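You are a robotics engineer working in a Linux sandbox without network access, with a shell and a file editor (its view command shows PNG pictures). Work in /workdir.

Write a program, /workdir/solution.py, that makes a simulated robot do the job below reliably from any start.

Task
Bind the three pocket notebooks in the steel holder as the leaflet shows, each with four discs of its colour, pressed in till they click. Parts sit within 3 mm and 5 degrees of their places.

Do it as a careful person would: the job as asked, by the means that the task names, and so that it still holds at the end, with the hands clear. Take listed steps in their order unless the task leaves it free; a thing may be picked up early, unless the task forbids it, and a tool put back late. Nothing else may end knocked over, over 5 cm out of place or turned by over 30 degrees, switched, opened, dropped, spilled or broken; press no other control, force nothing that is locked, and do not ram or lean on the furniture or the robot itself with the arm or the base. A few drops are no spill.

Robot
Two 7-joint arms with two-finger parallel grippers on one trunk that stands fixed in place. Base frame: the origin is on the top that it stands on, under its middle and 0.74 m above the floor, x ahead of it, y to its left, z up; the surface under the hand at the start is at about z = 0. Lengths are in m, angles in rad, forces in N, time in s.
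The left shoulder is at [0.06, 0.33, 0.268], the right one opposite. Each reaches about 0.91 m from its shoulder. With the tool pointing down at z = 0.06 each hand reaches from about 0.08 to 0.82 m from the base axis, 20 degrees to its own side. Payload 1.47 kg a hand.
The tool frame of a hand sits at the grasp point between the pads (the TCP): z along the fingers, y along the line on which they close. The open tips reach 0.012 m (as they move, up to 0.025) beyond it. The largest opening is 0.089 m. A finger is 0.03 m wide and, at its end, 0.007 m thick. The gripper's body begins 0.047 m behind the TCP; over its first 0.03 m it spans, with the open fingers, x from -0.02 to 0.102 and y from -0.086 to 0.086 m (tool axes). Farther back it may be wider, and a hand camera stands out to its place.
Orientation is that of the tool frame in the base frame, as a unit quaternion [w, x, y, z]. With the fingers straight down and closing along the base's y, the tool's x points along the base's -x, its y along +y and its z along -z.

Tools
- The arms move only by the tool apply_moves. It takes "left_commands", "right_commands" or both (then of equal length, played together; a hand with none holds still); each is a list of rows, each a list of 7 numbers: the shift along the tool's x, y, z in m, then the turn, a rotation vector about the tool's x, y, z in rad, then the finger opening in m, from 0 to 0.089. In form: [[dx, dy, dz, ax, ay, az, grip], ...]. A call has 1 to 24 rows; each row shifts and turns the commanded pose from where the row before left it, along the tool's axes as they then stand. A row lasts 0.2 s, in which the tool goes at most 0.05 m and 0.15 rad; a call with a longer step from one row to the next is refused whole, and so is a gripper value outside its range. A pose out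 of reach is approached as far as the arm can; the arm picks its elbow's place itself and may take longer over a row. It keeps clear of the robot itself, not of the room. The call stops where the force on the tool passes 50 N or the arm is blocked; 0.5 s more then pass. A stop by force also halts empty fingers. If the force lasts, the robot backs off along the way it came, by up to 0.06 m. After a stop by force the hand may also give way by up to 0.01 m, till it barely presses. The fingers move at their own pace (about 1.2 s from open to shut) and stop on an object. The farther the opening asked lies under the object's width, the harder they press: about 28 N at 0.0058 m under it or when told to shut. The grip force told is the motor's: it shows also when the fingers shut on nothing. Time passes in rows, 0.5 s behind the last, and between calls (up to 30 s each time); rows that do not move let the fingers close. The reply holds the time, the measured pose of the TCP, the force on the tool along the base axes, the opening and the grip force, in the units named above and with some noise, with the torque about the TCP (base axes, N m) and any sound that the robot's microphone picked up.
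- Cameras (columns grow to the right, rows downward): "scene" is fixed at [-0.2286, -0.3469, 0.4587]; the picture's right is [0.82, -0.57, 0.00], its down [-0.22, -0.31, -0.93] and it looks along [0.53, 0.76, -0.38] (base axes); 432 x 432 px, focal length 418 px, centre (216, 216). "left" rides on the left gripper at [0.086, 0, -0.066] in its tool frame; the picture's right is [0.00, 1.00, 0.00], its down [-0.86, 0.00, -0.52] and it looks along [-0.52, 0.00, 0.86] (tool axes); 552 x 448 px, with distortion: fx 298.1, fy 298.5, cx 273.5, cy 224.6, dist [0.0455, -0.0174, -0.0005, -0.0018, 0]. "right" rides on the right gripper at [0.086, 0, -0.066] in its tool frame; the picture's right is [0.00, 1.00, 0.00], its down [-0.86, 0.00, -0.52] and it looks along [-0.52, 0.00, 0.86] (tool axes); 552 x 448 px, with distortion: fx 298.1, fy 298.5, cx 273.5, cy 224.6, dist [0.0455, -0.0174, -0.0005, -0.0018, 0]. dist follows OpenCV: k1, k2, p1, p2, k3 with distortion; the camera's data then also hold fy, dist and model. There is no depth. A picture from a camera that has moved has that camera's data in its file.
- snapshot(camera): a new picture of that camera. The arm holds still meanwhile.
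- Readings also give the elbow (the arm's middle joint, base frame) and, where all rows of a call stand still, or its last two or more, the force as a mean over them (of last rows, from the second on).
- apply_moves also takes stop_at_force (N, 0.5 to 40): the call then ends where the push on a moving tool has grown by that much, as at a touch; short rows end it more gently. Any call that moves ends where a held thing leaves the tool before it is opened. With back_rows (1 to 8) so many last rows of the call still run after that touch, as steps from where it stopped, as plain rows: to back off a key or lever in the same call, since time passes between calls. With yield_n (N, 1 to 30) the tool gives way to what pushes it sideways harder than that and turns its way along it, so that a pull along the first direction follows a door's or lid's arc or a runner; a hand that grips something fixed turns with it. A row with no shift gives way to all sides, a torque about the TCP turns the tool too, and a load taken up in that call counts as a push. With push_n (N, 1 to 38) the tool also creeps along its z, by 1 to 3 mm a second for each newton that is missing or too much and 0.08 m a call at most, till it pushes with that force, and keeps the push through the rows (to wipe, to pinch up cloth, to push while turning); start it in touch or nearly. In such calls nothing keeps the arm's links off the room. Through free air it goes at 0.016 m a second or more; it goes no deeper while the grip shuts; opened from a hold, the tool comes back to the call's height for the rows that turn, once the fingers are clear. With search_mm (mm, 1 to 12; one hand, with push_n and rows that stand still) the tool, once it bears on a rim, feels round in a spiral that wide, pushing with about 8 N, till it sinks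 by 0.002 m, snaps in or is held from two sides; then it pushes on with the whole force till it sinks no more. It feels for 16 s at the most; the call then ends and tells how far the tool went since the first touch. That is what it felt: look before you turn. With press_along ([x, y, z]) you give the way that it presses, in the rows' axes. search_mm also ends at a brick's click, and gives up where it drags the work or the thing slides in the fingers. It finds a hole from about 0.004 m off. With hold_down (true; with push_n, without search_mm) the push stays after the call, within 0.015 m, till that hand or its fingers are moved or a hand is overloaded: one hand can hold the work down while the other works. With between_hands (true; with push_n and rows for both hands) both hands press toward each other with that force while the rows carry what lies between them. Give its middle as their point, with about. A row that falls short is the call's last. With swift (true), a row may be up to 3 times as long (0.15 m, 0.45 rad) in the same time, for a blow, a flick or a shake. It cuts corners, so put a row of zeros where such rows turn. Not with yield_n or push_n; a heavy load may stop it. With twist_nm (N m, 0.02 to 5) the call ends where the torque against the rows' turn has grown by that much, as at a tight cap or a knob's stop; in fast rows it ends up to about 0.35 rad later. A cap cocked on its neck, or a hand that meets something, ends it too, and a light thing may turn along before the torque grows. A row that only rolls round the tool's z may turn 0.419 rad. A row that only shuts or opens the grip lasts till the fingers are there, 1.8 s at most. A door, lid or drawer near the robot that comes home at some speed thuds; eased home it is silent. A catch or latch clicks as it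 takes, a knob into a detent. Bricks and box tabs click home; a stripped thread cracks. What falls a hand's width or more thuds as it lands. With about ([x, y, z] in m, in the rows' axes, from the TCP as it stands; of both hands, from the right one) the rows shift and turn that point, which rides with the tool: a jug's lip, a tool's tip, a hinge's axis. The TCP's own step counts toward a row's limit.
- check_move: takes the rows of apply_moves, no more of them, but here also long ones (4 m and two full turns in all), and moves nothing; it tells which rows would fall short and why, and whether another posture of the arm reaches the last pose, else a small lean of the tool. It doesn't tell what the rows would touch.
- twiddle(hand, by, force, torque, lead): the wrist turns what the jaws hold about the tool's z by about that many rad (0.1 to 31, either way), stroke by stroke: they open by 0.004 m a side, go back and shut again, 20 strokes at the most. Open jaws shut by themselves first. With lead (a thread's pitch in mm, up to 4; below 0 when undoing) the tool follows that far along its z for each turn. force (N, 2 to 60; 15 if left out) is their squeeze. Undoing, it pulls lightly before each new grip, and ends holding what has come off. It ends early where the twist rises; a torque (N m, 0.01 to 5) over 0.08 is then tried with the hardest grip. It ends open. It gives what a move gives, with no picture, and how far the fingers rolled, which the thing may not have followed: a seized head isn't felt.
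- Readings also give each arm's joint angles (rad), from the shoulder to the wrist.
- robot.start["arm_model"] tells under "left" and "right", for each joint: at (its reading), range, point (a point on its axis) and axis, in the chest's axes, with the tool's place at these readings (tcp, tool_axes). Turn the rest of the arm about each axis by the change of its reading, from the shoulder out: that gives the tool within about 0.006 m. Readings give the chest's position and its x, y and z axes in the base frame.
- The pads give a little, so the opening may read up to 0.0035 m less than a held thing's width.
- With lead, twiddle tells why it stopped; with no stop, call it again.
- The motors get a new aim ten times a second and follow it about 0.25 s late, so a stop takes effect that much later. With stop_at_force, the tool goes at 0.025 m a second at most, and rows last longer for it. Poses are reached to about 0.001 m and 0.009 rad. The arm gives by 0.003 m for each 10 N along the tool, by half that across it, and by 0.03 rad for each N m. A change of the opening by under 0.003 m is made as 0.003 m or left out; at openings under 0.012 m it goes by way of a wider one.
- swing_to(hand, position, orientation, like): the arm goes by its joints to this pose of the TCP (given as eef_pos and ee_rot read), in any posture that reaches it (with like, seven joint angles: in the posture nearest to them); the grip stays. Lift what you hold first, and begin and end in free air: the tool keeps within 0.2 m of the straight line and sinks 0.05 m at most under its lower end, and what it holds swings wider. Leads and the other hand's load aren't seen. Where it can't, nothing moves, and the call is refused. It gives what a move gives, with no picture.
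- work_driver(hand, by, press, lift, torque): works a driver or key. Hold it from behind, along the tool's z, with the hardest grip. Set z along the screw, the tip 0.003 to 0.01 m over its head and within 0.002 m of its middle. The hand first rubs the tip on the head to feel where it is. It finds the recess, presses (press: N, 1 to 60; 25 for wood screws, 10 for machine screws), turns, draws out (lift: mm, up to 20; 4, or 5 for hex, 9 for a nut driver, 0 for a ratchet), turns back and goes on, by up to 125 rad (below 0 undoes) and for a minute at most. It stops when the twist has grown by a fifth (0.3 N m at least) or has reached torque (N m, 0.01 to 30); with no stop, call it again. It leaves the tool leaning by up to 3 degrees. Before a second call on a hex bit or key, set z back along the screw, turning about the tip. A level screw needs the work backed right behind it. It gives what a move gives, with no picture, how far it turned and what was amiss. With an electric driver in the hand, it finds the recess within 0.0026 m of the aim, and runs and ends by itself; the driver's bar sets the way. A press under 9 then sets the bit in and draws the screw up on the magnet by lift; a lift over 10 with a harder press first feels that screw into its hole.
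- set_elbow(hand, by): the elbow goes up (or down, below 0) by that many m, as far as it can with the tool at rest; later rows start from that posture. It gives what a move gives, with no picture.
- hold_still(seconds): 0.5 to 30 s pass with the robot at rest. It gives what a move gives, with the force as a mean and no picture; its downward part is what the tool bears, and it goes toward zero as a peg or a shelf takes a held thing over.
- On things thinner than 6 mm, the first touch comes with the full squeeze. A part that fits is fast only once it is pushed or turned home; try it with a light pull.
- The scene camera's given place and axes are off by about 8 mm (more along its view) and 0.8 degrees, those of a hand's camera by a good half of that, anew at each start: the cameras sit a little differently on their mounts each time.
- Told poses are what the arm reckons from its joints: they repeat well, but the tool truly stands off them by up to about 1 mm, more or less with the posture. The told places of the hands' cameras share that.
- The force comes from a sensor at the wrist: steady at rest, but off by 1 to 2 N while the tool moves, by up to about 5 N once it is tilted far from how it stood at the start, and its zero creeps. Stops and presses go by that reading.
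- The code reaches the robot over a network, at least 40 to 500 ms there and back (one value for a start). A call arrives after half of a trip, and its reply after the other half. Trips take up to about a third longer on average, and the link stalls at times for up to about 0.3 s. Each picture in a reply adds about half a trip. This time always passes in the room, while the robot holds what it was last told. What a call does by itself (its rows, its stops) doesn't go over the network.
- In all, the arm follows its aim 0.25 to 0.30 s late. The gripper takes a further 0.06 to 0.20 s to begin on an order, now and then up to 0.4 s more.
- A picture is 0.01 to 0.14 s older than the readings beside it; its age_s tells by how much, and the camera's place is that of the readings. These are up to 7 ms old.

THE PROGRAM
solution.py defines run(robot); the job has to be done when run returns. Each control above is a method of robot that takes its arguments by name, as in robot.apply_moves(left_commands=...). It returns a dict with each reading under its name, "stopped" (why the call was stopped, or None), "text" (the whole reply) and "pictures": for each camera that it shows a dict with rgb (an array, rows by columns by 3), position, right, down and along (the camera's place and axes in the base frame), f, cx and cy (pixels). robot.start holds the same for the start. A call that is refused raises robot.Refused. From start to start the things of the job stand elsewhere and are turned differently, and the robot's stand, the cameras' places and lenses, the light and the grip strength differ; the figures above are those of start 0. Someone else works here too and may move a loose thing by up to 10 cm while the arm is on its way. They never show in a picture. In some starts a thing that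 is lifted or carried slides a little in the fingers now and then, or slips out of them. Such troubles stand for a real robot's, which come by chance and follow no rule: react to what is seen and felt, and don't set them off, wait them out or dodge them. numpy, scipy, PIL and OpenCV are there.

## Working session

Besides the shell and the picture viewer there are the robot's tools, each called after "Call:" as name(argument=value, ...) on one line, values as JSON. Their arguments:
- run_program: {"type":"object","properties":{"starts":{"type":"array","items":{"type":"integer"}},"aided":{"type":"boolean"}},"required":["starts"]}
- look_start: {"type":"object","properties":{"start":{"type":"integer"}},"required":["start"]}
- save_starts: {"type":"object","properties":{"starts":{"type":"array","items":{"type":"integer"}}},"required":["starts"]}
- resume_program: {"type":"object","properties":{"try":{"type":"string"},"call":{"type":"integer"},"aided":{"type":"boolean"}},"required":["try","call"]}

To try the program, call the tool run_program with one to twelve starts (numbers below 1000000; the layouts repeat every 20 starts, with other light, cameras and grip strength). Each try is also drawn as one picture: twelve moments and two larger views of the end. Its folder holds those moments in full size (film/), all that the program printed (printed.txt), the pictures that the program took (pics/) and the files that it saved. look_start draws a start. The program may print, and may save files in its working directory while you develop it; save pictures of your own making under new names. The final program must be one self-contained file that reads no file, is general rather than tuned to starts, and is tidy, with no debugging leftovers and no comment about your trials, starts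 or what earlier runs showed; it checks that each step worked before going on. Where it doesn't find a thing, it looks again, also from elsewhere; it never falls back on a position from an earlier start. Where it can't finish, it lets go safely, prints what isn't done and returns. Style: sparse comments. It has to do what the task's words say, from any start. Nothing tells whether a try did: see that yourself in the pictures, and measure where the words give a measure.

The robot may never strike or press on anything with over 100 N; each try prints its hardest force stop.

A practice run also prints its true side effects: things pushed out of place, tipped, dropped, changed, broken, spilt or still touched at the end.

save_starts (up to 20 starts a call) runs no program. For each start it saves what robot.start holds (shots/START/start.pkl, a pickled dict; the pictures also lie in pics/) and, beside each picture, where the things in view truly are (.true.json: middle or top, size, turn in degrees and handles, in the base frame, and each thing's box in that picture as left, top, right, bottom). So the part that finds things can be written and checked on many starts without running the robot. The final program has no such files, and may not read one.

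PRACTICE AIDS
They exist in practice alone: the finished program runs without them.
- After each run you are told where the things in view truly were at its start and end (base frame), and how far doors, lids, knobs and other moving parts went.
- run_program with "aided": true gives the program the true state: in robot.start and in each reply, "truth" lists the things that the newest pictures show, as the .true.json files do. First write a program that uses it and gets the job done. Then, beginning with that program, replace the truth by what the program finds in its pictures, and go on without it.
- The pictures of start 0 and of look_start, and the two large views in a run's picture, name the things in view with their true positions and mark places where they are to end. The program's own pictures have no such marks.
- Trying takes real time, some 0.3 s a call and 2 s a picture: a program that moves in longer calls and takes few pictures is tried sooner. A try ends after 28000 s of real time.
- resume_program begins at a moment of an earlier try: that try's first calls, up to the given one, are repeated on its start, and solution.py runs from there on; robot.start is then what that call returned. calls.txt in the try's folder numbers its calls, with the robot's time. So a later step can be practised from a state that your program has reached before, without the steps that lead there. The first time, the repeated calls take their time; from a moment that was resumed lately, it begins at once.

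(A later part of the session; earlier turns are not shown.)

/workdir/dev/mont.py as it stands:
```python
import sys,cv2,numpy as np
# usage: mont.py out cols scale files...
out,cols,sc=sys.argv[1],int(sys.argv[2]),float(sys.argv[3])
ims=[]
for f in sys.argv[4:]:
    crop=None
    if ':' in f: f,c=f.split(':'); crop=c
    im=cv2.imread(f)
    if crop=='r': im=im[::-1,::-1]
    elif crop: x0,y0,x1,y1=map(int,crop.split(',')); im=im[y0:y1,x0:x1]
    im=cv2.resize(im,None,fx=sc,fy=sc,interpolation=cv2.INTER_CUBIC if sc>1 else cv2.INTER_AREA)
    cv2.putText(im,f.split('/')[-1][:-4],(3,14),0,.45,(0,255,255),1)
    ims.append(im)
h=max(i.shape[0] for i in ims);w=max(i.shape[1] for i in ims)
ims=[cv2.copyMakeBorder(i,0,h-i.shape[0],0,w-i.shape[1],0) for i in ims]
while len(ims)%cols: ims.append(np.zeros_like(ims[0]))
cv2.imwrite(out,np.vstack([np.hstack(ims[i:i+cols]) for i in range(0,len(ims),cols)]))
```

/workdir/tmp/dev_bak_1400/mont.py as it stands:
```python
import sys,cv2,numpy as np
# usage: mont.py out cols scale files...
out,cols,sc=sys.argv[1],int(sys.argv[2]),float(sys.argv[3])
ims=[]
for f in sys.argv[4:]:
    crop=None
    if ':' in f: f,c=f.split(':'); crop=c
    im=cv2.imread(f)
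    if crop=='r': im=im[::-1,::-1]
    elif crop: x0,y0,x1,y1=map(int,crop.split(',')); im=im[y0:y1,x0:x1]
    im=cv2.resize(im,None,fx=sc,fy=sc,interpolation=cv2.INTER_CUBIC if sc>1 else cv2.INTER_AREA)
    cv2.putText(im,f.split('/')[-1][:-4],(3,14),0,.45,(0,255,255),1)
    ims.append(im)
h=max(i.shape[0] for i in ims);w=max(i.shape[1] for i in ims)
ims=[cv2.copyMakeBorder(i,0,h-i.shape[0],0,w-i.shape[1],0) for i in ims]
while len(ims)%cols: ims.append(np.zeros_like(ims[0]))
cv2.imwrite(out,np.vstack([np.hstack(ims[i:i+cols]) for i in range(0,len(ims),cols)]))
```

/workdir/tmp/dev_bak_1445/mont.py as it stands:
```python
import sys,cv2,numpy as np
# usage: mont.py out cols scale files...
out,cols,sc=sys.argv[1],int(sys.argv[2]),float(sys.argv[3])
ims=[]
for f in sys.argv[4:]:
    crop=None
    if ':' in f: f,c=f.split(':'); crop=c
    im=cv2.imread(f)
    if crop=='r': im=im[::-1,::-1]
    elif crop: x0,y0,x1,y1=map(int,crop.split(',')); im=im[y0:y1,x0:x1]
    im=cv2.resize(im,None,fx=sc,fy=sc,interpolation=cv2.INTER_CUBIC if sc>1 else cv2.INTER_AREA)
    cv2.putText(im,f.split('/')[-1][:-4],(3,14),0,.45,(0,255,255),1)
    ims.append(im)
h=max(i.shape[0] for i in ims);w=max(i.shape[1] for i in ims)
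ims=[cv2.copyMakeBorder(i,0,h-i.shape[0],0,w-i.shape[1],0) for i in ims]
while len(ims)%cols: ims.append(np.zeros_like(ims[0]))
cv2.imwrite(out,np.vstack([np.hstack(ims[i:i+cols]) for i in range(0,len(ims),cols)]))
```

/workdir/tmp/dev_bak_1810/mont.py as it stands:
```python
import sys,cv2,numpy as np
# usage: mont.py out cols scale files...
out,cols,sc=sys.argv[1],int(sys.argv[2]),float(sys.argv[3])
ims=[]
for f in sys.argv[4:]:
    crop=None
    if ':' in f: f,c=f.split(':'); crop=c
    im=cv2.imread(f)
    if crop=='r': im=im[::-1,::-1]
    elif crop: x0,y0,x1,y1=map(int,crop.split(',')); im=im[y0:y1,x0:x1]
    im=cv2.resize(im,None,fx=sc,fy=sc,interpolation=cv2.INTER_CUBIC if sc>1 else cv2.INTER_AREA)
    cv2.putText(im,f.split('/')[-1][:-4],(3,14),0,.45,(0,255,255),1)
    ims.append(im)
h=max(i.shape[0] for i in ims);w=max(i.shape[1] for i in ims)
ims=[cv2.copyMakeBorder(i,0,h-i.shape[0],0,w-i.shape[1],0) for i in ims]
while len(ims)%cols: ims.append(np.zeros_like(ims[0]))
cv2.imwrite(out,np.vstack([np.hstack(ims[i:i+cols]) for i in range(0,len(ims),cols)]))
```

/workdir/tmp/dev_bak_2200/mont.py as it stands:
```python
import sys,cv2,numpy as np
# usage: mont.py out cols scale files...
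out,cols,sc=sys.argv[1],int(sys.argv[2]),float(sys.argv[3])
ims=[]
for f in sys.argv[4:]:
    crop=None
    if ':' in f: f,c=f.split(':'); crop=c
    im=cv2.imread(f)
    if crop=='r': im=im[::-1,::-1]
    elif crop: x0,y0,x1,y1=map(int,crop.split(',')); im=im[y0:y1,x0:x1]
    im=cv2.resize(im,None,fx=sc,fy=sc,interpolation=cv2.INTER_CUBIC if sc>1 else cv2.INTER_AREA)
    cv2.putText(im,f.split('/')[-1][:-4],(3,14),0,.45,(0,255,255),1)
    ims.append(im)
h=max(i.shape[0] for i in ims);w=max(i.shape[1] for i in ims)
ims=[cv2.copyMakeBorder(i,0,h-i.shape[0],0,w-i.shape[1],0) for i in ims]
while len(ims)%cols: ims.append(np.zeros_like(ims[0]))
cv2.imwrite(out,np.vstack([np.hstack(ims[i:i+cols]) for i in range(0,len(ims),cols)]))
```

View /workdir/tmp/m.png

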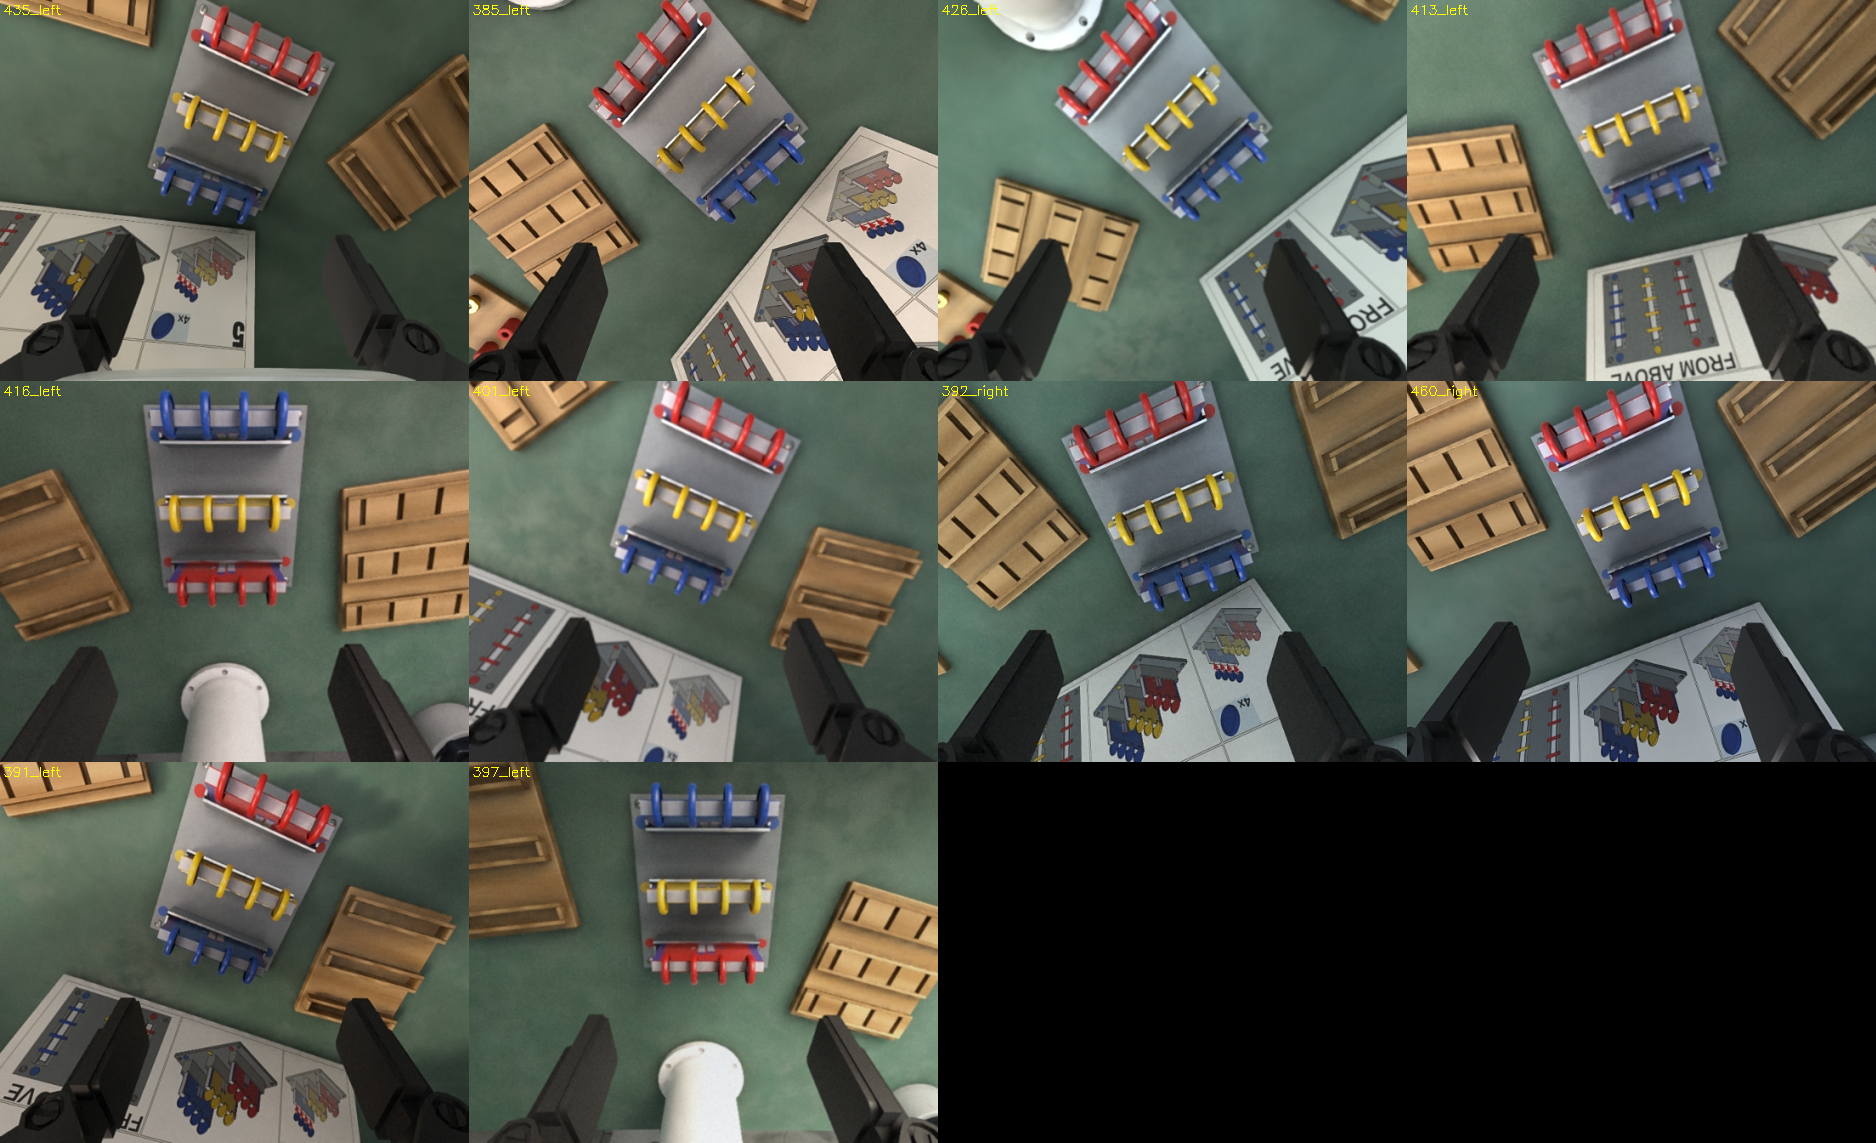

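View /workdir/runs/057_start125/film.png

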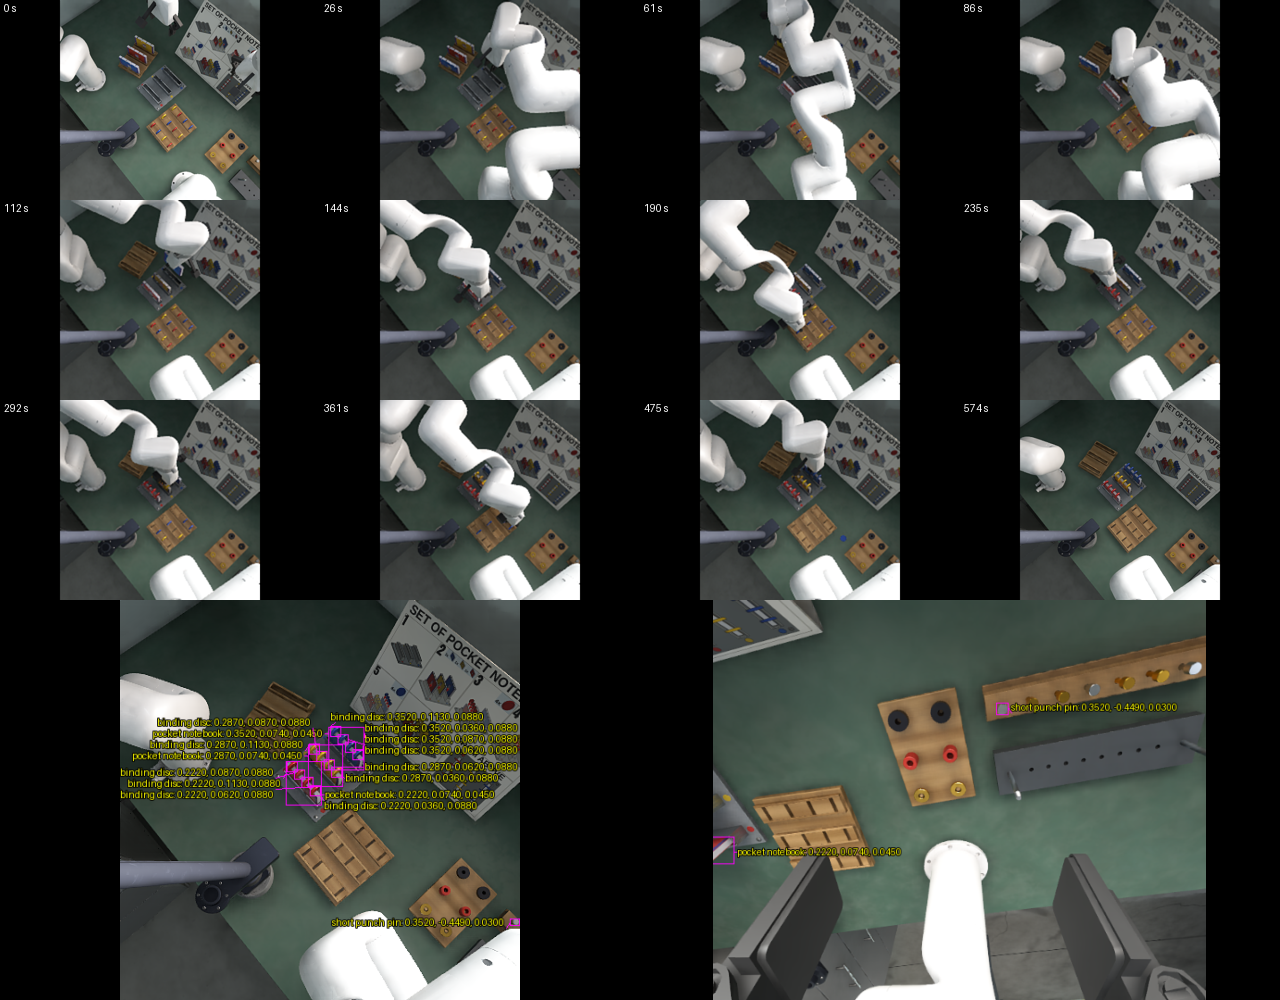

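Call:
run_program(starts=[128,129,130,131,132,133,134,135,136,137])

```text
start 128: the program ran to its end; ended at 492 s after 365 calls; force stops 0; side effects: none; picture: runs/058_start128/film.png
truly, at the start (base frame, m): pocket notebook middle [0.333, 0.469, 0.049], turned -103.0 degrees; pocket notebook middle [0.396, 0.455, 0.049], turned -103.0 degrees; pocket notebook middle [0.269, 0.484, 0.049], turned -103.0 degrees; binding disc middle [0.22, 0.103, 0.026], turned -83.0 degrees; binding disc middle [0.233, -0.01, 0.026], turned -83.0 degrees; binding disc middle [0.29, 0.035, 0.026], turned -83.0 degrees; binding disc middle [0.347, 0.08, 0.026], turned -83.0 degrees; binding disc middle [0.229, 0.028, 0.026], turned -83.0 degrees; binding disc middle [0.281, 0.11, 0.026], turned -83.0 degrees; binding disc middle [0.295, -0.003, 0.026], turned -83.0 degrees; binding disc middle [0.343, 0.117, 0.026], turned -83.0 degrees; binding disc middle [0.224, 0.065, 0.026], turned -83.0 degrees; binding disc middle [0.286, 0.073, 0.026], turned -83.0 degrees; binding disc middle [0.352, 0.042, 0.026], turned -83.0 degrees; binding disc middle [0.356, 0.004, 0.026], turned -83.0 degrees; disc rack middle [0.287, 0.053, 0.01], turned -83.0 degrees
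truly, at the end (base frame, m): pocket notebook middle [0.272, 0.274, 0.045], turned -90.0 degrees; pocket notebook middle [0.337, 0.274, 0.045], turned -90.0 degrees; pocket notebook middle [0.401, 0.274, 0.045], turned -90.0 degrees; binding disc middle [0.272, 0.313, 0.088], turned -90.0 degrees; binding disc middle [0.272, 0.287, 0.088], turned 90.0 degrees; binding disc middle [0.272, 0.262, 0.088], turned -90.0 degrees; binding disc middle [0.272, 0.236, 0.088], turned -90.0 degrees; binding disc middle [0.337, 0.313, 0.088], turned -89.0 degrees; binding disc middle [0.337, 0.287, 0.088], turned -90.0 degrees; binding disc middle [0.337, 0.262, 0.088], turned -90.0 degrees; binding disc middle [0.337, 0.236, 0.088], turned -90.0 degrees; binding disc middle [0.401, 0.313, 0.088], turned -90.0 degrees; binding disc middle [0.401, 0.287, 0.088], turned -89.0 degrees; binding disc middle [0.401, 0.236, 0.088], turned -90.0 degrees; binding disc middle [0.401, 0.262, 0.088], turned -90.0 degrees; short punch pin middle [0.402, -0.357, 0.03], turned -90.0 degrees
all three notebooks are bound

start 129: the program ran to its end; ended at 539 s after 363 calls; force stops 0; side effects: none; picture: runs/058_start129/film.png
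truly, at the start (base frame, m): pocket notebook middle [0.1, 0.576, 0.049], turned -86.0 degrees; binding disc middle [0.154, 0.089, 0.026], turned -71.0 degrees; binding disc middle [0.2, 0.145, 0.026], turned -71.0 degrees; binding disc middle [0.246, 0.202, 0.026], turned -71.0 degrees; binding disc middle [0.141, 0.125, 0.026], turned -71.0 degrees; binding disc middle [0.175, 0.217, 0.026], turned -71.0 degrees; binding disc middle [0.212, 0.11, 0.026], turned -71.0 degrees; binding disc middle [0.233, 0.238, 0.026], turned -71.0 degrees; binding disc middle [0.187, 0.181, 0.026], turned -71.0 degrees; binding disc middle [0.258, 0.166, 0.026], turned -71.0 degrees; binding disc middle [0.271, 0.13, 0.026], turned -71.0 degrees; thumb nut middle [0.357, -0.01, 0.017], turned 90.0 degrees; leaflet middle [0.55, 0.282, 0.133], turned -95.0 degrees; thumb nut middle [0.357, -0.07, 0.017], turned 90.0 degrees; urethane buffer middle [0.297, -0.01, 0.02], turned -90.0 degrees; peg board middle [0.297, -0.04, 0.011], turned -90.0 degrees
truly, at the end (base frame, m): pocket notebook middle [0.222, 0.374, 0.045], turned -90.0 degrees; pocket notebook middle [0.287, 0.374, 0.045], turned -90.0 degrees; pocket notebook middle [0.351, 0.375, 0.045], turned -90.0 degrees; binding disc middle [0.222, 0.412, 0.088], turned 90.0 degrees; binding disc middle [0.222, 0.336, 0.088], turned 90.0 degrees; binding disc middle [0.222, 0.387, 0.088], turned -90.0 degrees; binding disc middle [0.222, 0.362, 0.088], turned -90.0 degrees; binding disc middle [0.287, 0.387, 0.088], turned -90.0 degrees; binding disc middle [0.287, 0.413, 0.088], turned 90.0 degrees; binding disc middle [0.287, 0.336, 0.088], turned -90.0 degrees; binding disc middle [0.287, 0.362, 0.088], turned -90.0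 degrees; binding disc middle [0.352, 0.413, 0.088], turned 90.0 degrees; binding disc middle [0.352, 0.387, 0.088], turned 90.0 degrees; binding disc middle [0.351, 0.362, 0.088], turned 90.0 degrees; binding disc middle [0.351, 0.336, 0.088], turned -90.0 degrees; short punch pin middle [0.352, -0.257, 0.03], turned -90.0 degrees
all three notebooks are bound

start 130: the program ran to its end; ended at 444 s after 349 calls; force stops 0; side effects: none; picture: runs/058_start130/film.png
truly, at the start (base frame, m): pocket notebook middle [0.365, 0.471, 0.049], turned -65.0 degrees; pocket notebook middle [0.424, 0.498, 0.049], turned -65.0 degrees; pocket notebook middle [0.306, 0.443, 0.049], turned -65.0 degrees; binding disc middle [0.25, 0.069, 0.026], turned -64.0 degrees; binding disc middle [0.3, -0.034, 0.026], turned -64.0 degrees; binding disc middle [0.339, 0.027, 0.026], turned -64.0 degrees; binding disc middle [0.379, 0.089, 0.026], turned -64.0 degrees; binding disc middle [0.283, 0.0, 0.026], turned -64.0 degrees; binding disc middle [0.306, 0.096, 0.026], turned -64.0 degrees; binding disc middle [0.356, -0.007, 0.026], turned -64.0 degrees; binding disc middle [0.362, 0.123, 0.026], turned -64.0 degrees; binding disc middle [0.267, 0.035, 0.026], turned -64.0 degrees; binding disc middle [0.323, 0.062, 0.026], turned -64.0 degrees; binding disc middle [0.395, 0.054, 0.026], turned -64.0 degrees; binding disc middle [0.412, 0.02, 0.026], turned -64.0 degrees; thumb nut middle [0.407, -0.11, 0.017], turned 90.0 degrees
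truly, at the end (base frame, m): pocket notebook middle [0.272, 0.274, 0.045], turned -90.0 degrees; pocket notebook middle [0.337, 0.274, 0.045], turned -90.0 degrees; pocket notebook middle [0.402, 0.274, 0.045], turned -90.0 degrees; binding disc middle [0.272, 0.312, 0.088], turned -90.0 degrees; binding disc middle [0.272, 0.287, 0.088], turned 90.0 degrees; binding disc middle [0.272, 0.262, 0.088], turned -90.0 degrees; binding disc middle [0.272, 0.236, 0.088], turned -90.0 degrees; binding disc middle [0.337, 0.312, 0.088], turned -90.0 degrees; binding disc middle [0.337, 0.287, 0.088], turned -90.0 degrees; binding disc middle [0.337, 0.262, 0.088], turned -90.0 degrees; binding disc middle [0.337, 0.236, 0.088], turned -90.0 degrees; binding disc middle [0.402, 0.287, 0.088], turned -90.0 degrees; binding disc middle [0.402, 0.236, 0.088], turned -90.0 degrees; binding disc middle [0.402, 0.262, 0.088], turned -90.0 degrees; binding disc middle [0.402, 0.312, 0.088], turned -90.0 degrees; short punch pin middle [0.402, -0.357, 0.03], turned -90.0 degrees
all three notebooks are bound

start 131: the program ran to its end; ended at 463 s after 352 calls; force stops 0; side effects: none; picture: runs/058_start131/film.png
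truly, at the start (base frame, m): pocket notebook middle [0.32, 0.543, 0.049], turned -120.0 degrees; pocket notebook middle [0.376, 0.51, 0.049], turned -120.0 degrees; pocket notebook middle [0.264, 0.576, 0.049], turned -120.0 degrees; binding disc middle [0.222, 0.112, 0.026], turned -55.0 degrees; binding disc middle [0.288, 0.019, 0.026], turned -55.0 degrees; binding disc middle [0.316, 0.086, 0.026], turned -55.0 degrees; binding disc middle [0.345, 0.152, 0.026], turned -55.0 degrees; binding disc middle [0.266, 0.05, 0.026], turned -55.0 degrees; binding disc middle [0.273, 0.148, 0.026], turned -55.0 degrees; binding disc middle [0.338, 0.054, 0.026], turned -55.0 degrees; binding disc middle [0.324, 0.183, 0.026], turned -55.0 degrees; binding disc middle [0.244, 0.081, 0.026], turned -55.0 degrees; binding disc middle [0.295, 0.117, 0.026], turned -55.0 degrees; binding disc middle [0.367, 0.121, 0.026], turned -55.0 degrees; binding disc middle [0.389, 0.09, 0.026], turned -55.0 degrees; leaflet middle [0.569, 0.362, 0.133], turned -97.0 degrees
truly, at the end (base frame, m): pocket notebook middle [0.272, 0.325, 0.045], turned -90.0 degrees; pocket notebook middle [0.337, 0.325, 0.045], turned -90.0 degrees; pocket notebook middle [0.402, 0.325, 0.045], turned -90.0 degrees; binding disc middle [0.272, 0.363, 0.088], turned 90.0 degrees; binding disc middle [0.272, 0.338, 0.088], turned -90.0 degrees; binding disc middle [0.272, 0.312, 0.088], turned 90.0 degrees; binding disc middle [0.272, 0.287, 0.088], turned -90.0 degrees; binding disc middle [0.337, 0.338, 0.088], turned -90.0 degrees; binding disc middle [0.337, 0.363, 0.088], turned -90.0 degrees; binding disc middle [0.337, 0.313, 0.088], turned -90.0 degrees; binding disc middle [0.337, 0.287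, 0.088], turned -90.0 degrees; binding disc middle [0.402, 0.364, 0.088], turned 90.0 degrees; binding disc middle [0.402, 0.313, 0.088], turned -90.0 degrees; binding disc middle [0.402, 0.287, 0.088], turned -90.0 degrees; binding disc middle [0.402, 0.338, 0.088], turned 90.0 degrees; short punch pin middle [0.402, -0.307, 0.03], turned -90.0 degrees
all three notebooks are bound

start 132: the program ran to its end; ended at 496 s after 349 calls; force stops 0; side effects: none; picture: runs/058_start132/film.png
truly, at the start (base frame, m): pocket notebook middle [0.216, 0.457, 0.049], turned -81.0 degrees; pocket notebook middle [0.28, 0.467, 0.049], turned -81.0 degrees; pocket notebook middle [0.152, 0.447, 0.049], turned -81.0 degrees; binding disc middle [0.115, 0.12, 0.026], turned -85.0 degrees; binding disc middle [0.125, 0.006, 0.026], turned -85.0 degrees; binding disc middle [0.184, 0.049, 0.026], turned -85.0 degrees; binding disc middle [0.242, 0.093, 0.026], turned -85.0 degrees; binding disc middle [0.177, 0.125, 0.026], turned -85.0 degrees; binding disc middle [0.187, 0.012, 0.026], turned -85.0 degrees; binding disc middle [0.239, 0.131, 0.026], turned -85.0 degrees; binding disc middle [0.18, 0.087, 0.026], turned -85.0 degrees; binding disc middle [0.246, 0.055, 0.026], turned -85.0 degrees; binding disc middle [0.249, 0.017, 0.026], turned -85.0 degrees; leaflet middle [0.566, 0.352, 0.133], turned -94.0 degrees; thumb nut middle [0.357, -0.11, 0.017], turned 90.0 degrees; urethane buffer middle [0.297, -0.11, 0.02], turned -90.0 degrees
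truly, at the end (base frame, m): pocket notebook middle [0.222, 0.274, 0.045], turned -90.0 degrees; pocket notebook middle [0.287, 0.274, 0.045], turned -90.0 degrees; pocket notebook middle [0.352, 0.274, 0.045], turned -90.0 degrees; binding disc middle [0.222, 0.313, 0.088], turned -90.0 degrees; binding disc middle [0.222, 0.287, 0.088], turned -90.0 degrees; binding disc middle [0.222, 0.262, 0.088], turned -90.0 degrees; binding disc middle [0.222, 0.236, 0.088], turned -90.0 degrees; binding disc middle [0.287, 0.287, 0.088], turned -90.0 degrees; binding disc middle [0.287, 0.313, 0.088], turned -90.0 degrees; binding disc middle [0.287, 0.262, 0.088], turned -90.0 degrees; binding disc middle [0.287, 0.236, 0.088], turned -90.0 degrees; binding disc middle [0.352, 0.313, 0.088], turned -90.0 degrees; binding disc middle [0.352, 0.287, 0.088], turned -90.0 degrees; binding disc middle [0.352, 0.262, 0.088], turned -90.0 degrees; binding disc middle [0.352, 0.236, 0.088], turned -90.0 degrees; short punch pin middle [0.352, -0.357, 0.03], turned -90.0 degrees
all three notebooks are bound

start 133: the program ran to its end; ended at 472 s after 353 calls; force stops 0; side effects: none; picture: runs/058_start133/film.png
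truly, at the start (base frame, m): pocket notebook middle [0.32, 0.541, 0.049], turned -72.0 degrees; pocket notebook middle [0.382, 0.561, 0.049], turned -72.0 degrees; pocket notebook middle [0.258, 0.522, 0.049], turned -72.0 degrees; binding disc middle [0.282, 0.197, 0.026], turned -90.0 degrees; binding disc middle [0.283, 0.083, 0.026], turned -90.0 degrees; binding disc middle [0.344, 0.121, 0.026], turned -90.0 degrees; binding disc middle [0.406, 0.159, 0.026], turned -90.0 degrees; binding disc middle [0.282, 0.121, 0.026], turned -90.0 degrees; binding disc middle [0.344, 0.197, 0.026], turned -90.0 degrees; binding disc middle [0.345, 0.083, 0.026], turned -90.0 degrees; binding disc middle [0.406, 0.197, 0.026], turned -90.0 degrees; binding disc middle [0.282, 0.159, 0.026], turned -90.0 degrees; binding disc middle [0.344, 0.159, 0.026], turned -90.0 degrees; binding disc middle [0.406, 0.121, 0.026], turned -90.0 degrees; binding disc middle [0.407, 0.083, 0.026], turned -90.0 degrees; leaflet middle [0.604, 0.457, 0.133], turned -83.0 degrees
truly, at the end (base frame, m): pocket notebook middle [0.272, 0.324, 0.045], turned -90.0 degrees; pocket notebook middle [0.337, 0.324, 0.045], turned -90.0 degrees; pocket notebook middle [0.402, 0.324, 0.045], turned -90.0 degrees; binding disc middle [0.272, 0.312, 0.088], turned -90.0 degrees; binding disc middle [0.272, 0.337, 0.088], turned -90.0 degrees; binding disc middle [0.272, 0.286, 0.088], turned -90.0 degrees; binding disc middle [0.272, 0.362, 0.088], turned 90.0 degrees; binding disc middle [0.337, 0.337, 0.088], turned -90.0 degrees; binding disc middle [0.337, 0.286, 0.088], turned -90.0 degrees; binding disc middle [0.337, 0.312, 0.088], turned -90.0 degrees; binding disc middle [0.337, 0.363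, 0.088], turned 90.0 degrees; binding disc middle [0.402, 0.312, 0.088], turned -90.0 degrees; binding disc middle [0.402, 0.286, 0.088], turned -90.0 degrees; binding disc middle [0.402, 0.362, 0.088], turned 90.0 degrees; binding disc middle [0.402, 0.337, 0.088], turned 90.0 degrees; short punch pin middle [0.402, -0.307, 0.03], turned -90.0 degrees
all three notebooks are bound

start 134: the program ran to its end; ended at 457 s after 342 calls; force stops 0; side effects: none; picture: runs/058_start134/film.png
truly, at the start (base frame, m): pocket notebook middle [0.302, 0.514, 0.049], turned -102.0 degrees; pocket notebook middle [0.366, 0.5, 0.049], turned -102.0 degrees; pocket notebook middle [0.239, 0.528, 0.049], turned -102.0 degrees; binding disc middle [0.255, 0.162, 0.026], turned -88.0 degrees; binding disc middle [0.259, 0.048, 0.026], turned -88.0 degrees; binding disc middle [0.32, 0.089, 0.026], turned -88.0 degrees; binding disc middle [0.38, 0.129, 0.026], turned -88.0 degrees; binding disc middle [0.258, 0.086, 0.026], turned -88.0 degrees; binding disc middle [0.316, 0.165, 0.026], turned -88.0 degrees; binding disc middle [0.321, 0.051, 0.026], turned -88.0 degrees; binding disc middle [0.378, 0.167, 0.026], turned -88.0 degrees; binding disc middle [0.256, 0.124, 0.026], turned -88.0 degrees; binding disc middle [0.318, 0.127, 0.026], turned -88.0 degrees; binding disc middle [0.382, 0.091, 0.026], turned -88.0 degrees; binding disc middle [0.383, 0.053, 0.026], turned -88.0 degrees; leaflet middle [0.537, 0.208, 0.133], turned -94.0 degrees
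truly, at the end (base frame, m): pocket notebook middle [0.222, 0.326, 0.045], turned -90.0 degrees; pocket notebook middle [0.287, 0.326, 0.045], turned -90.0 degrees; pocket notebook middle [0.352, 0.326, 0.045], turned -90.0 degrees; binding disc middle [0.222, 0.338, 0.088], turned -90.0 degrees; binding disc middle [0.222, 0.313, 0.088], turned -90.0 degrees; binding disc middle [0.222, 0.288, 0.088], turned -90.0 degrees; binding disc middle [0.222, 0.364, 0.088], turned 90.0 degrees; binding disc middle [0.287, 0.338, 0.088], turned -90.0 degrees; binding disc middle [0.287, 0.287, 0.088], turned -90.0 degrees; binding disc middle [0.287, 0.313, 0.088], turned -90.0 degrees; binding disc middle [0.287, 0.364, 0.088], turned 90.0 degrees; binding disc middle [0.352, 0.313, 0.088], turned -90.0 degrees; binding disc middle [0.352, 0.287, 0.088], turned -90.0 degrees; binding disc middle [0.352, 0.364, 0.088], turned 90.0 degrees; binding disc middle [0.352, 0.338, 0.088], turned 90.0 degrees; short punch pin middle [0.352, -0.307, 0.03], turned -90.0 degrees
all three notebooks are bound

start 135: the program ran to its end; ended at 473 s after 367 calls; force stops 0; side effects: none; picture: runs/058_start135/film.png
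truly, at the start (base frame, m): pocket notebook middle [0.289, 0.246, 0.049], turned -87.0 degrees; pocket notebook middle [0.354, 0.249, 0.049], turned -87.0 degrees; pocket notebook middle [0.224, 0.243, 0.049], turned -87.0 degrees; binding disc middle [0.262, -0.078, 0.026], turned -117.0 degrees; binding disc middle [0.211, -0.18, 0.026], turned -117.0 degrees; binding disc middle [0.283, -0.174, 0.026], turned -117.0 degrees; binding disc middle [0.356, -0.168, 0.026], turned -117.0 degrees; binding disc middle [0.228, -0.146, 0.026], turned -117.0 degrees; binding disc middle [0.318, -0.106, 0.026], turned -117.0 degrees; binding disc middle [0.266, -0.208, 0.026], turned -117.0 degrees; binding disc middle [0.373, -0.134, 0.026], turned -117.0 degrees; binding disc middle [0.245, -0.112, 0.026], turned -117.0 degrees; binding disc middle [0.3, -0.14, 0.026], turned -117.0 degrees; binding disc middle [0.339, -0.202, 0.026], turned -117.0 degrees; binding disc middle [0.322, -0.236, 0.026], turned -117.0 degrees; thumb nut middle [0.357, -0.31, 0.017], turned 90.0 degrees
truly, at the end (base frame, m): pocket notebook middle [0.222, 0.074, 0.045], turned -90.0 degrees; pocket notebook middle [0.287, 0.074, 0.045], turned -90.0 degrees; pocket notebook middle [0.351, 0.074, 0.045], turned -90.0 degrees; binding disc middle [0.222, 0.036, 0.088], turned -90.0 degrees; binding disc middle [0.222, 0.062, 0.088], turned -90.0 degrees; binding disc middle [0.222, 0.087, 0.088], turned -90.0 degrees; binding disc middle [0.222, 0.112, 0.088], turned -90.0 degrees; binding disc middle [0.287, 0.062, 0.088], turned -90.0 degrees; binding disc middle [0.287, 0.036, 0.088], turned -90.0 degrees; binding disc middle [0.287, 0.087, 0.088], turned -90.0 degrees; binding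 disc middle [0.287, 0.113, 0.088], turned -90.0 degrees; binding disc middle [0.351, 0.036, 0.088], turned 90.0 degrees; binding disc middle [0.351, 0.062, 0.088], turned -90.0 degrees; binding disc middle [0.351, 0.087, 0.088], turned -90.0 degrees; binding disc middle [0.351, 0.113, 0.088], turned -90.0 degrees; short punch pin middle [0.352, -0.449, 0.03], turned -90.0 degrees
all three notebooks are bound

start 136: the program ran to its end; ended at 2001 s after 1316 calls; force stops 0; side effects: none; picture: runs/058_start136/film.png
truly, at the start (base frame, m): pocket notebook middle [0.261, 0.5, 0.049], turned -72.0 degrees; pocket notebook middle [0.323, 0.52, 0.049], turned -72.0 degrees; pocket notebook middle [0.199, 0.48, 0.049], turned -72.0 degrees; binding disc middle [0.253, 0.085, 0.026], turned -76.0 degrees; binding disc middle [0.28, -0.026, 0.026], turned -76.0 degrees; binding disc middle [0.331, 0.026, 0.026], turned -76.0 degrees; binding disc middle [0.382, 0.077, 0.026], turned -76.0 degrees; binding disc middle [0.271, 0.011, 0.026], turned -76.0 degrees; binding disc middle [0.313, 0.1, 0.026], turned -76.0 degrees; binding disc middle [0.34, -0.011, 0.026], turned -76.0 degrees; binding disc middle [0.373, 0.114, 0.026], turned -76.0 degrees; binding disc middle [0.262, 0.048, 0.026], turned -76.0 degrees; binding disc middle [0.322, 0.063, 0.026], turned -76.0 degrees; binding disc middle [0.391, 0.04, 0.026], turned -76.0 degrees; binding disc middle [0.4, 0.003, 0.026], turned -76.0 degrees; leaflet middle [0.584, 0.311, 0.133], turned -103.0 degrees
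truly, at the end (base frame, m): pocket notebook middle [0.272, 0.276, 0.045], turned -90.0 degrees; pocket notebook middle [0.337, 0.276, 0.045], turned -90.0 degrees; pocket notebook middle [0.402, 0.275, 0.045], turned -90.0 degrees; binding disc middle [0.272, 0.289, 0.088], turned -90.0 degrees; binding disc middle [0.272, 0.263, 0.088], turned -90.0 degrees; binding disc middle [0.272, 0.238, 0.088], turned -91.0 degrees; binding disc middle [0.272, 0.314, 0.088], turned 89.0 degrees; binding disc middle [0.337, 0.314, 0.088], turned -90.0 degrees; binding disc middle [0.337, 0.263, 0.088], turned -91.0 degrees; binding disc middle [0.337, 0.289, 0.088], turned 90.0 degrees; binding disc middle [0.337, 0.238, 0.088], turned -91.0 degrees; binding disc middle [0.402, 0.262, 0.088], turned -91.0 degrees; binding disc middle [0.582, 0.16, 0.006], turned -143.0 degrees; binding disc middle [0.402, 0.287, 0.088], turned -90.0 degrees; binding disc middle [0.402, 0.236, 0.088], turned -91.0 degrees; short punch pin middle [0.402, -0.357, 0.03], turned -90.0 degrees
setback: the blue disc is not where it was
setback: the left hand lost its part
setback: the left hand lost its part
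setback: a blue part is not found
setback: a blue part is not found
setback: a blue part is not found
setback: a blue part is not found
setback: a blue part is not found
setback: a blue part is not found
setback: a blue part is not found
setback: a blue part is not found
setback: a blue part is not found
setback: a blue part is not found
setback: a blue part is not found
setback: a blue part is not found
not done: blue disc 4

start 137: the program ran to its end; ended at 540 s after 364 calls; force stops 0; side effects: none; picture: runs/058_start137/film.png
truly, at the start (base frame, m): pocket notebook middle [0.165, 0.132, 0.049], turned -63.0 degrees; pocket notebook middle [0.223, 0.161, 0.049], turned -63.0 degrees; pocket notebook middle [0.107, 0.102, 0.049], turned -63.0 degrees; binding disc middle [0.239, -0.287, 0.026], turned -78.0 degrees; binding disc middle [0.291, -0.237, 0.026], turned -78.0 degrees; binding disc middle [0.247, -0.324, 0.026], turned -78.0 degrees; binding disc middle [0.283, -0.2, 0.026], turned -78.0 degrees; binding disc middle [0.299, -0.274, 0.026], turned -78.0 degrees; binding disc middle [0.307, -0.311, 0.026], turned -78.0 degrees; leaflet middle [0.532, 0.039, 0.133], turned -94.0 degrees; thumb nut middle [0.357, -0.41, 0.017], turned 90.0 degrees; short punch pin middle [0.352, -0.549, 0.03], turned -90.0 degrees; thumb nut middle [0.357, -0.47, 0.017], turned 90.0 degrees; urethane buffer middle [0.297, -0.41, 0.02], turned -90.0 degrees; urethane buffer middle [0.297, -0.47, 0.02], turned -90.0 degrees; long punch pin middle [0.352, -0.585, 0.032], turned -90.0 degrees
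truly, at the end (base frame, m): pocket notebook middle [0.222, -0.026, 0.045], turned -90.0 degrees; pocket notebook middle [0.287, -0.026, 0.045], turned -90.0 degrees; pocket notebook middle [0.352, -0.026, 0.045], turned -90.0 degrees; binding disc middle [0.222, -0.013, 0.088], turned -90.0 degrees; binding disc middle [0.222, 0.012, 0.088], turned -90.0 degrees; binding disc middle [0.222, -0.038, 0.088], turned -89.0 degrees; binding disc middle [0.222, -0.064, 0.088], turned -90.0 degrees; binding disc middle [0.287, 0.013, 0.088], turned -90.0 degrees; binding disc middle [0.287, -0.038, 0.088], turned -89.0 degrees; binding disc middle [0.287, -0.013, 0.088], turned -89.0 degrees; binding disc middle [0.287, -0.064, 0.088], turned -90.0 degrees; binding disc middle [0.352, -0.064, 0.088], turned 90.0 degrees; binding disc middle [0.352, -0.038, 0.088], turned 91.0 degrees; short punch pin middle [0.352, -0.549, 0.03], turned -90.0 degrees; long punch pin middle [0.352, -0.585, 0.032], turned -90.0 degrees; urethane buffer middle [0.297, -0.47, 0.02], turned -90.0 degrees
all three notebooks are bound
```

```bash
cd /workdir; fs=""; for s in 128 129 130 131 132 133 134 135 136 137; do f=$(ls runs/058_start$s/pics/*.png | grep -v scene | sort -t/ -k4 -n | tail -1); fs="$fs $f"; done; python3 dev/mont.py tmp/m.png 5 0.55 $fs; grep -c . runs/058_start136/calls.txt; sed -n 300,303p runs/058_start136/calls.txt | cut -c1-200
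```

```text
1316
300 393.1 s apply_moves
301 394.0 s apply_moves
302 395.3 s apply_moves
303 396.8 s apply_moves
```

View /workdir/tmp/m.png

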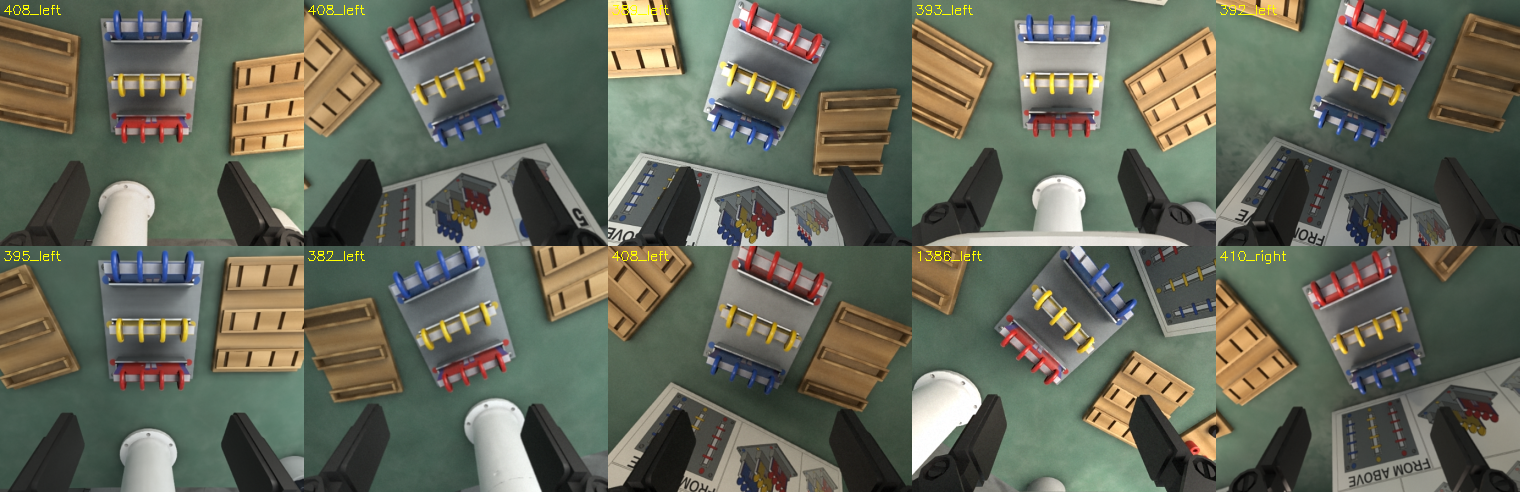

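View /workdir/runs/058_start136/film.png

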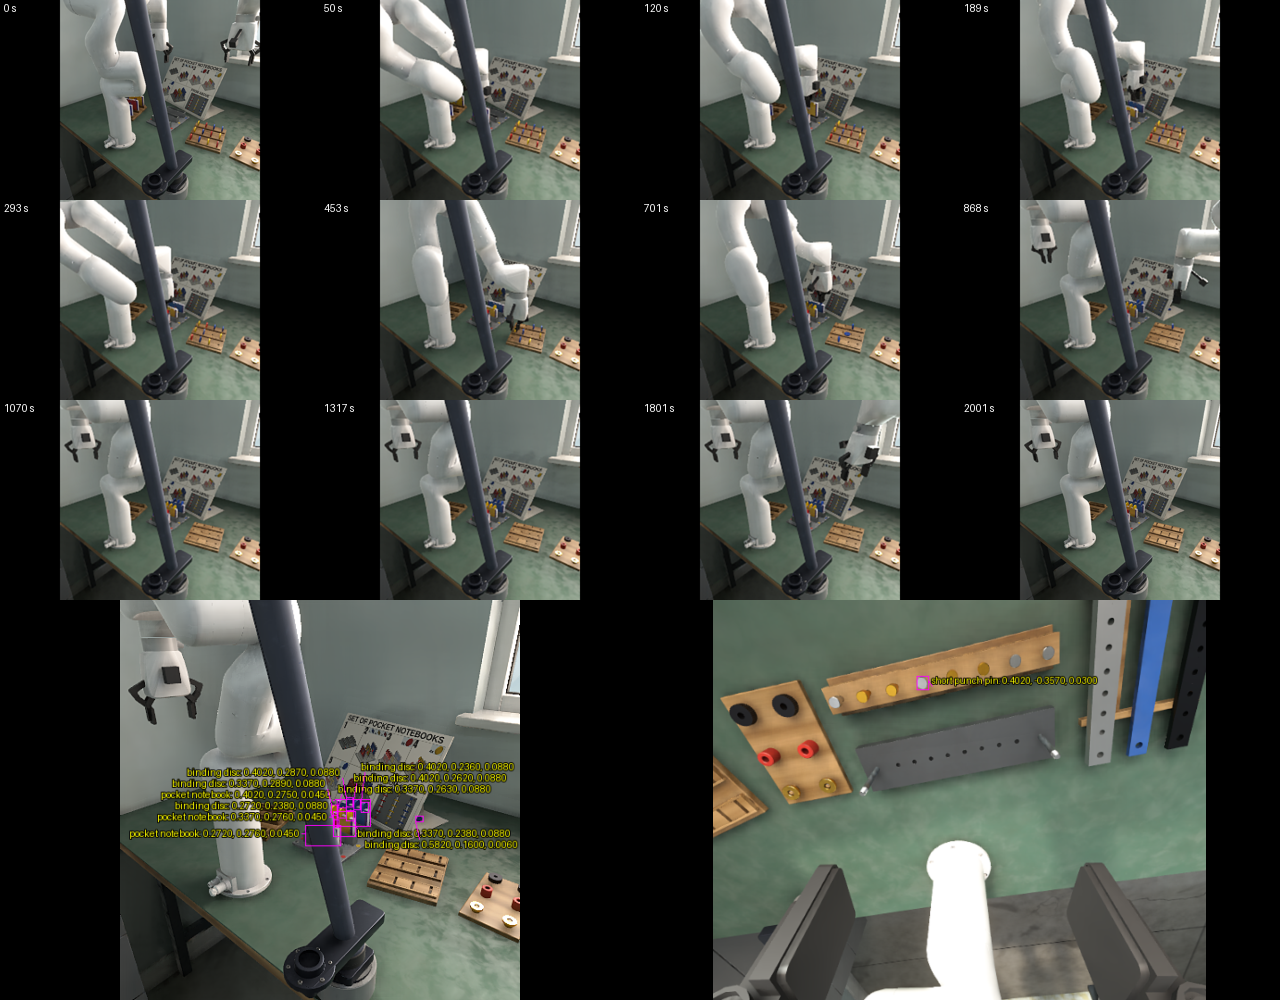

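```bash
cd /workdir/runs/058_start136; grep -n 'hold_still' calls.txt; n=$(grep 'hold_still' calls.txt | tail -1 | cut -d' ' -f1); sed -n "$((n)),$((n+32))p" calls.txt | tr '\n' ';'; echo; ls pics/*.png | wc -l; ls pics/*.png | sed 's/pics\///;s/.png//' | sort -n | awk -F_ '$1>300 && $1<720' | tr '\n' ' '; cat $(ls pics/*.json | sed -n 50p) | head -c 600; ls
```

```text
581:581 794.7 s hold_still
586:586 804.4 s hold_still
586 804.4 s hold_still;587 807.2 s apply_moves;588 810.6 s apply_moves;589 813.0 s swing_to;590 815.5 s swing_to;591 817.9 s swing_to;592 818.0 s check_move;593 820.1 s apply_moves;594 823.8 s apply_moves;595 825.5 s apply_moves;596 827.0 s apply_moves;597 829.5 s apply_moves;598 831.6 s swing_to;599 833.8 s swing_to;600 835.3 s apply_moves;601 836.8 s swing_to;602 838.9 s apply_moves;603 839.1 s snapshot;604 840.8 s swing_to;605 841.0 s snapshot;606 843.7 s swing_to;607 846.0 s swing_to;608 848.0 s swing_to;609 849.9 s apply_moves;610 850.0 s snapshot;611 853.3 s swing_to;612 853.5 s snapshot;613 855.8 s swing_to;614 855.9 s snapshot;615 858.0 s swing_to;616 858.2 s snapshot;617 861.5 s swing_to;618 861.7 s snapshot;
320
301_left 306_left 315_left 345_left 348_left 352_right 355_left 360_left 370_left 380_left 384_left 394_left 403_left 408_left 417_left 445_left 449_left 459_left 489_left 492_left 495_right 499_left 504_left 508_left 510_left 514_right 519_left 524_left 533_left 535_left 539_right 544_left 549_left 558_left 585_left 589_left 598_left 609_left 613_right 615_right 617_right 619_right 621_right 627_left 634_right 658_left 660_left 665_right 667_right 669_right 671_right 673_right 675_right 683_left 692_left 701_left 704_left 706_left 708_left 711_left 713_left 715_left 717_left 719_left {"position": [0.5267, 0.1902, 0.2595], "right": [0.7053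, -0.7089, -0.0032], "down": [-0.6534, -0.6517, 0.3851], "along": [-0.2751, -0.2695, -0.9229], "f": 298.1, "cx": 273.5, "cy": 224.6, "fy": 298.5, "dist": [0.0455, -0.0174, -0.0005, -0.0018, 0], "model": "radial", "age_s": 0.016}calls.txt
film
film.png
pics
printed.txt
solution.py
```

```bash
cd /workdir/runs/058_start136/pics; python3 /workdir/dev/mont.py /workdir/tmp/m.png 5 0.6 291_left.png 301_left.png 306_left.png 315_left.png 345_left.png 360_left.png 384_left.png 408_left.png 627_left.png 634_right.png 2>&1 | tail -1 || true; ls *.png | sed 's/.png//' | sort -n | awk -F_ '$1>60 && $1<302' | tr '\n' ' '
```

```text
084_left 090_left 100_left 104_left 110_left 116_left 140_left 146_left 155_left 179_left 185_left 195_left 224_left 228_left 238_left 267_left 270_left 273_right 281_left 291_left 301_left 
```

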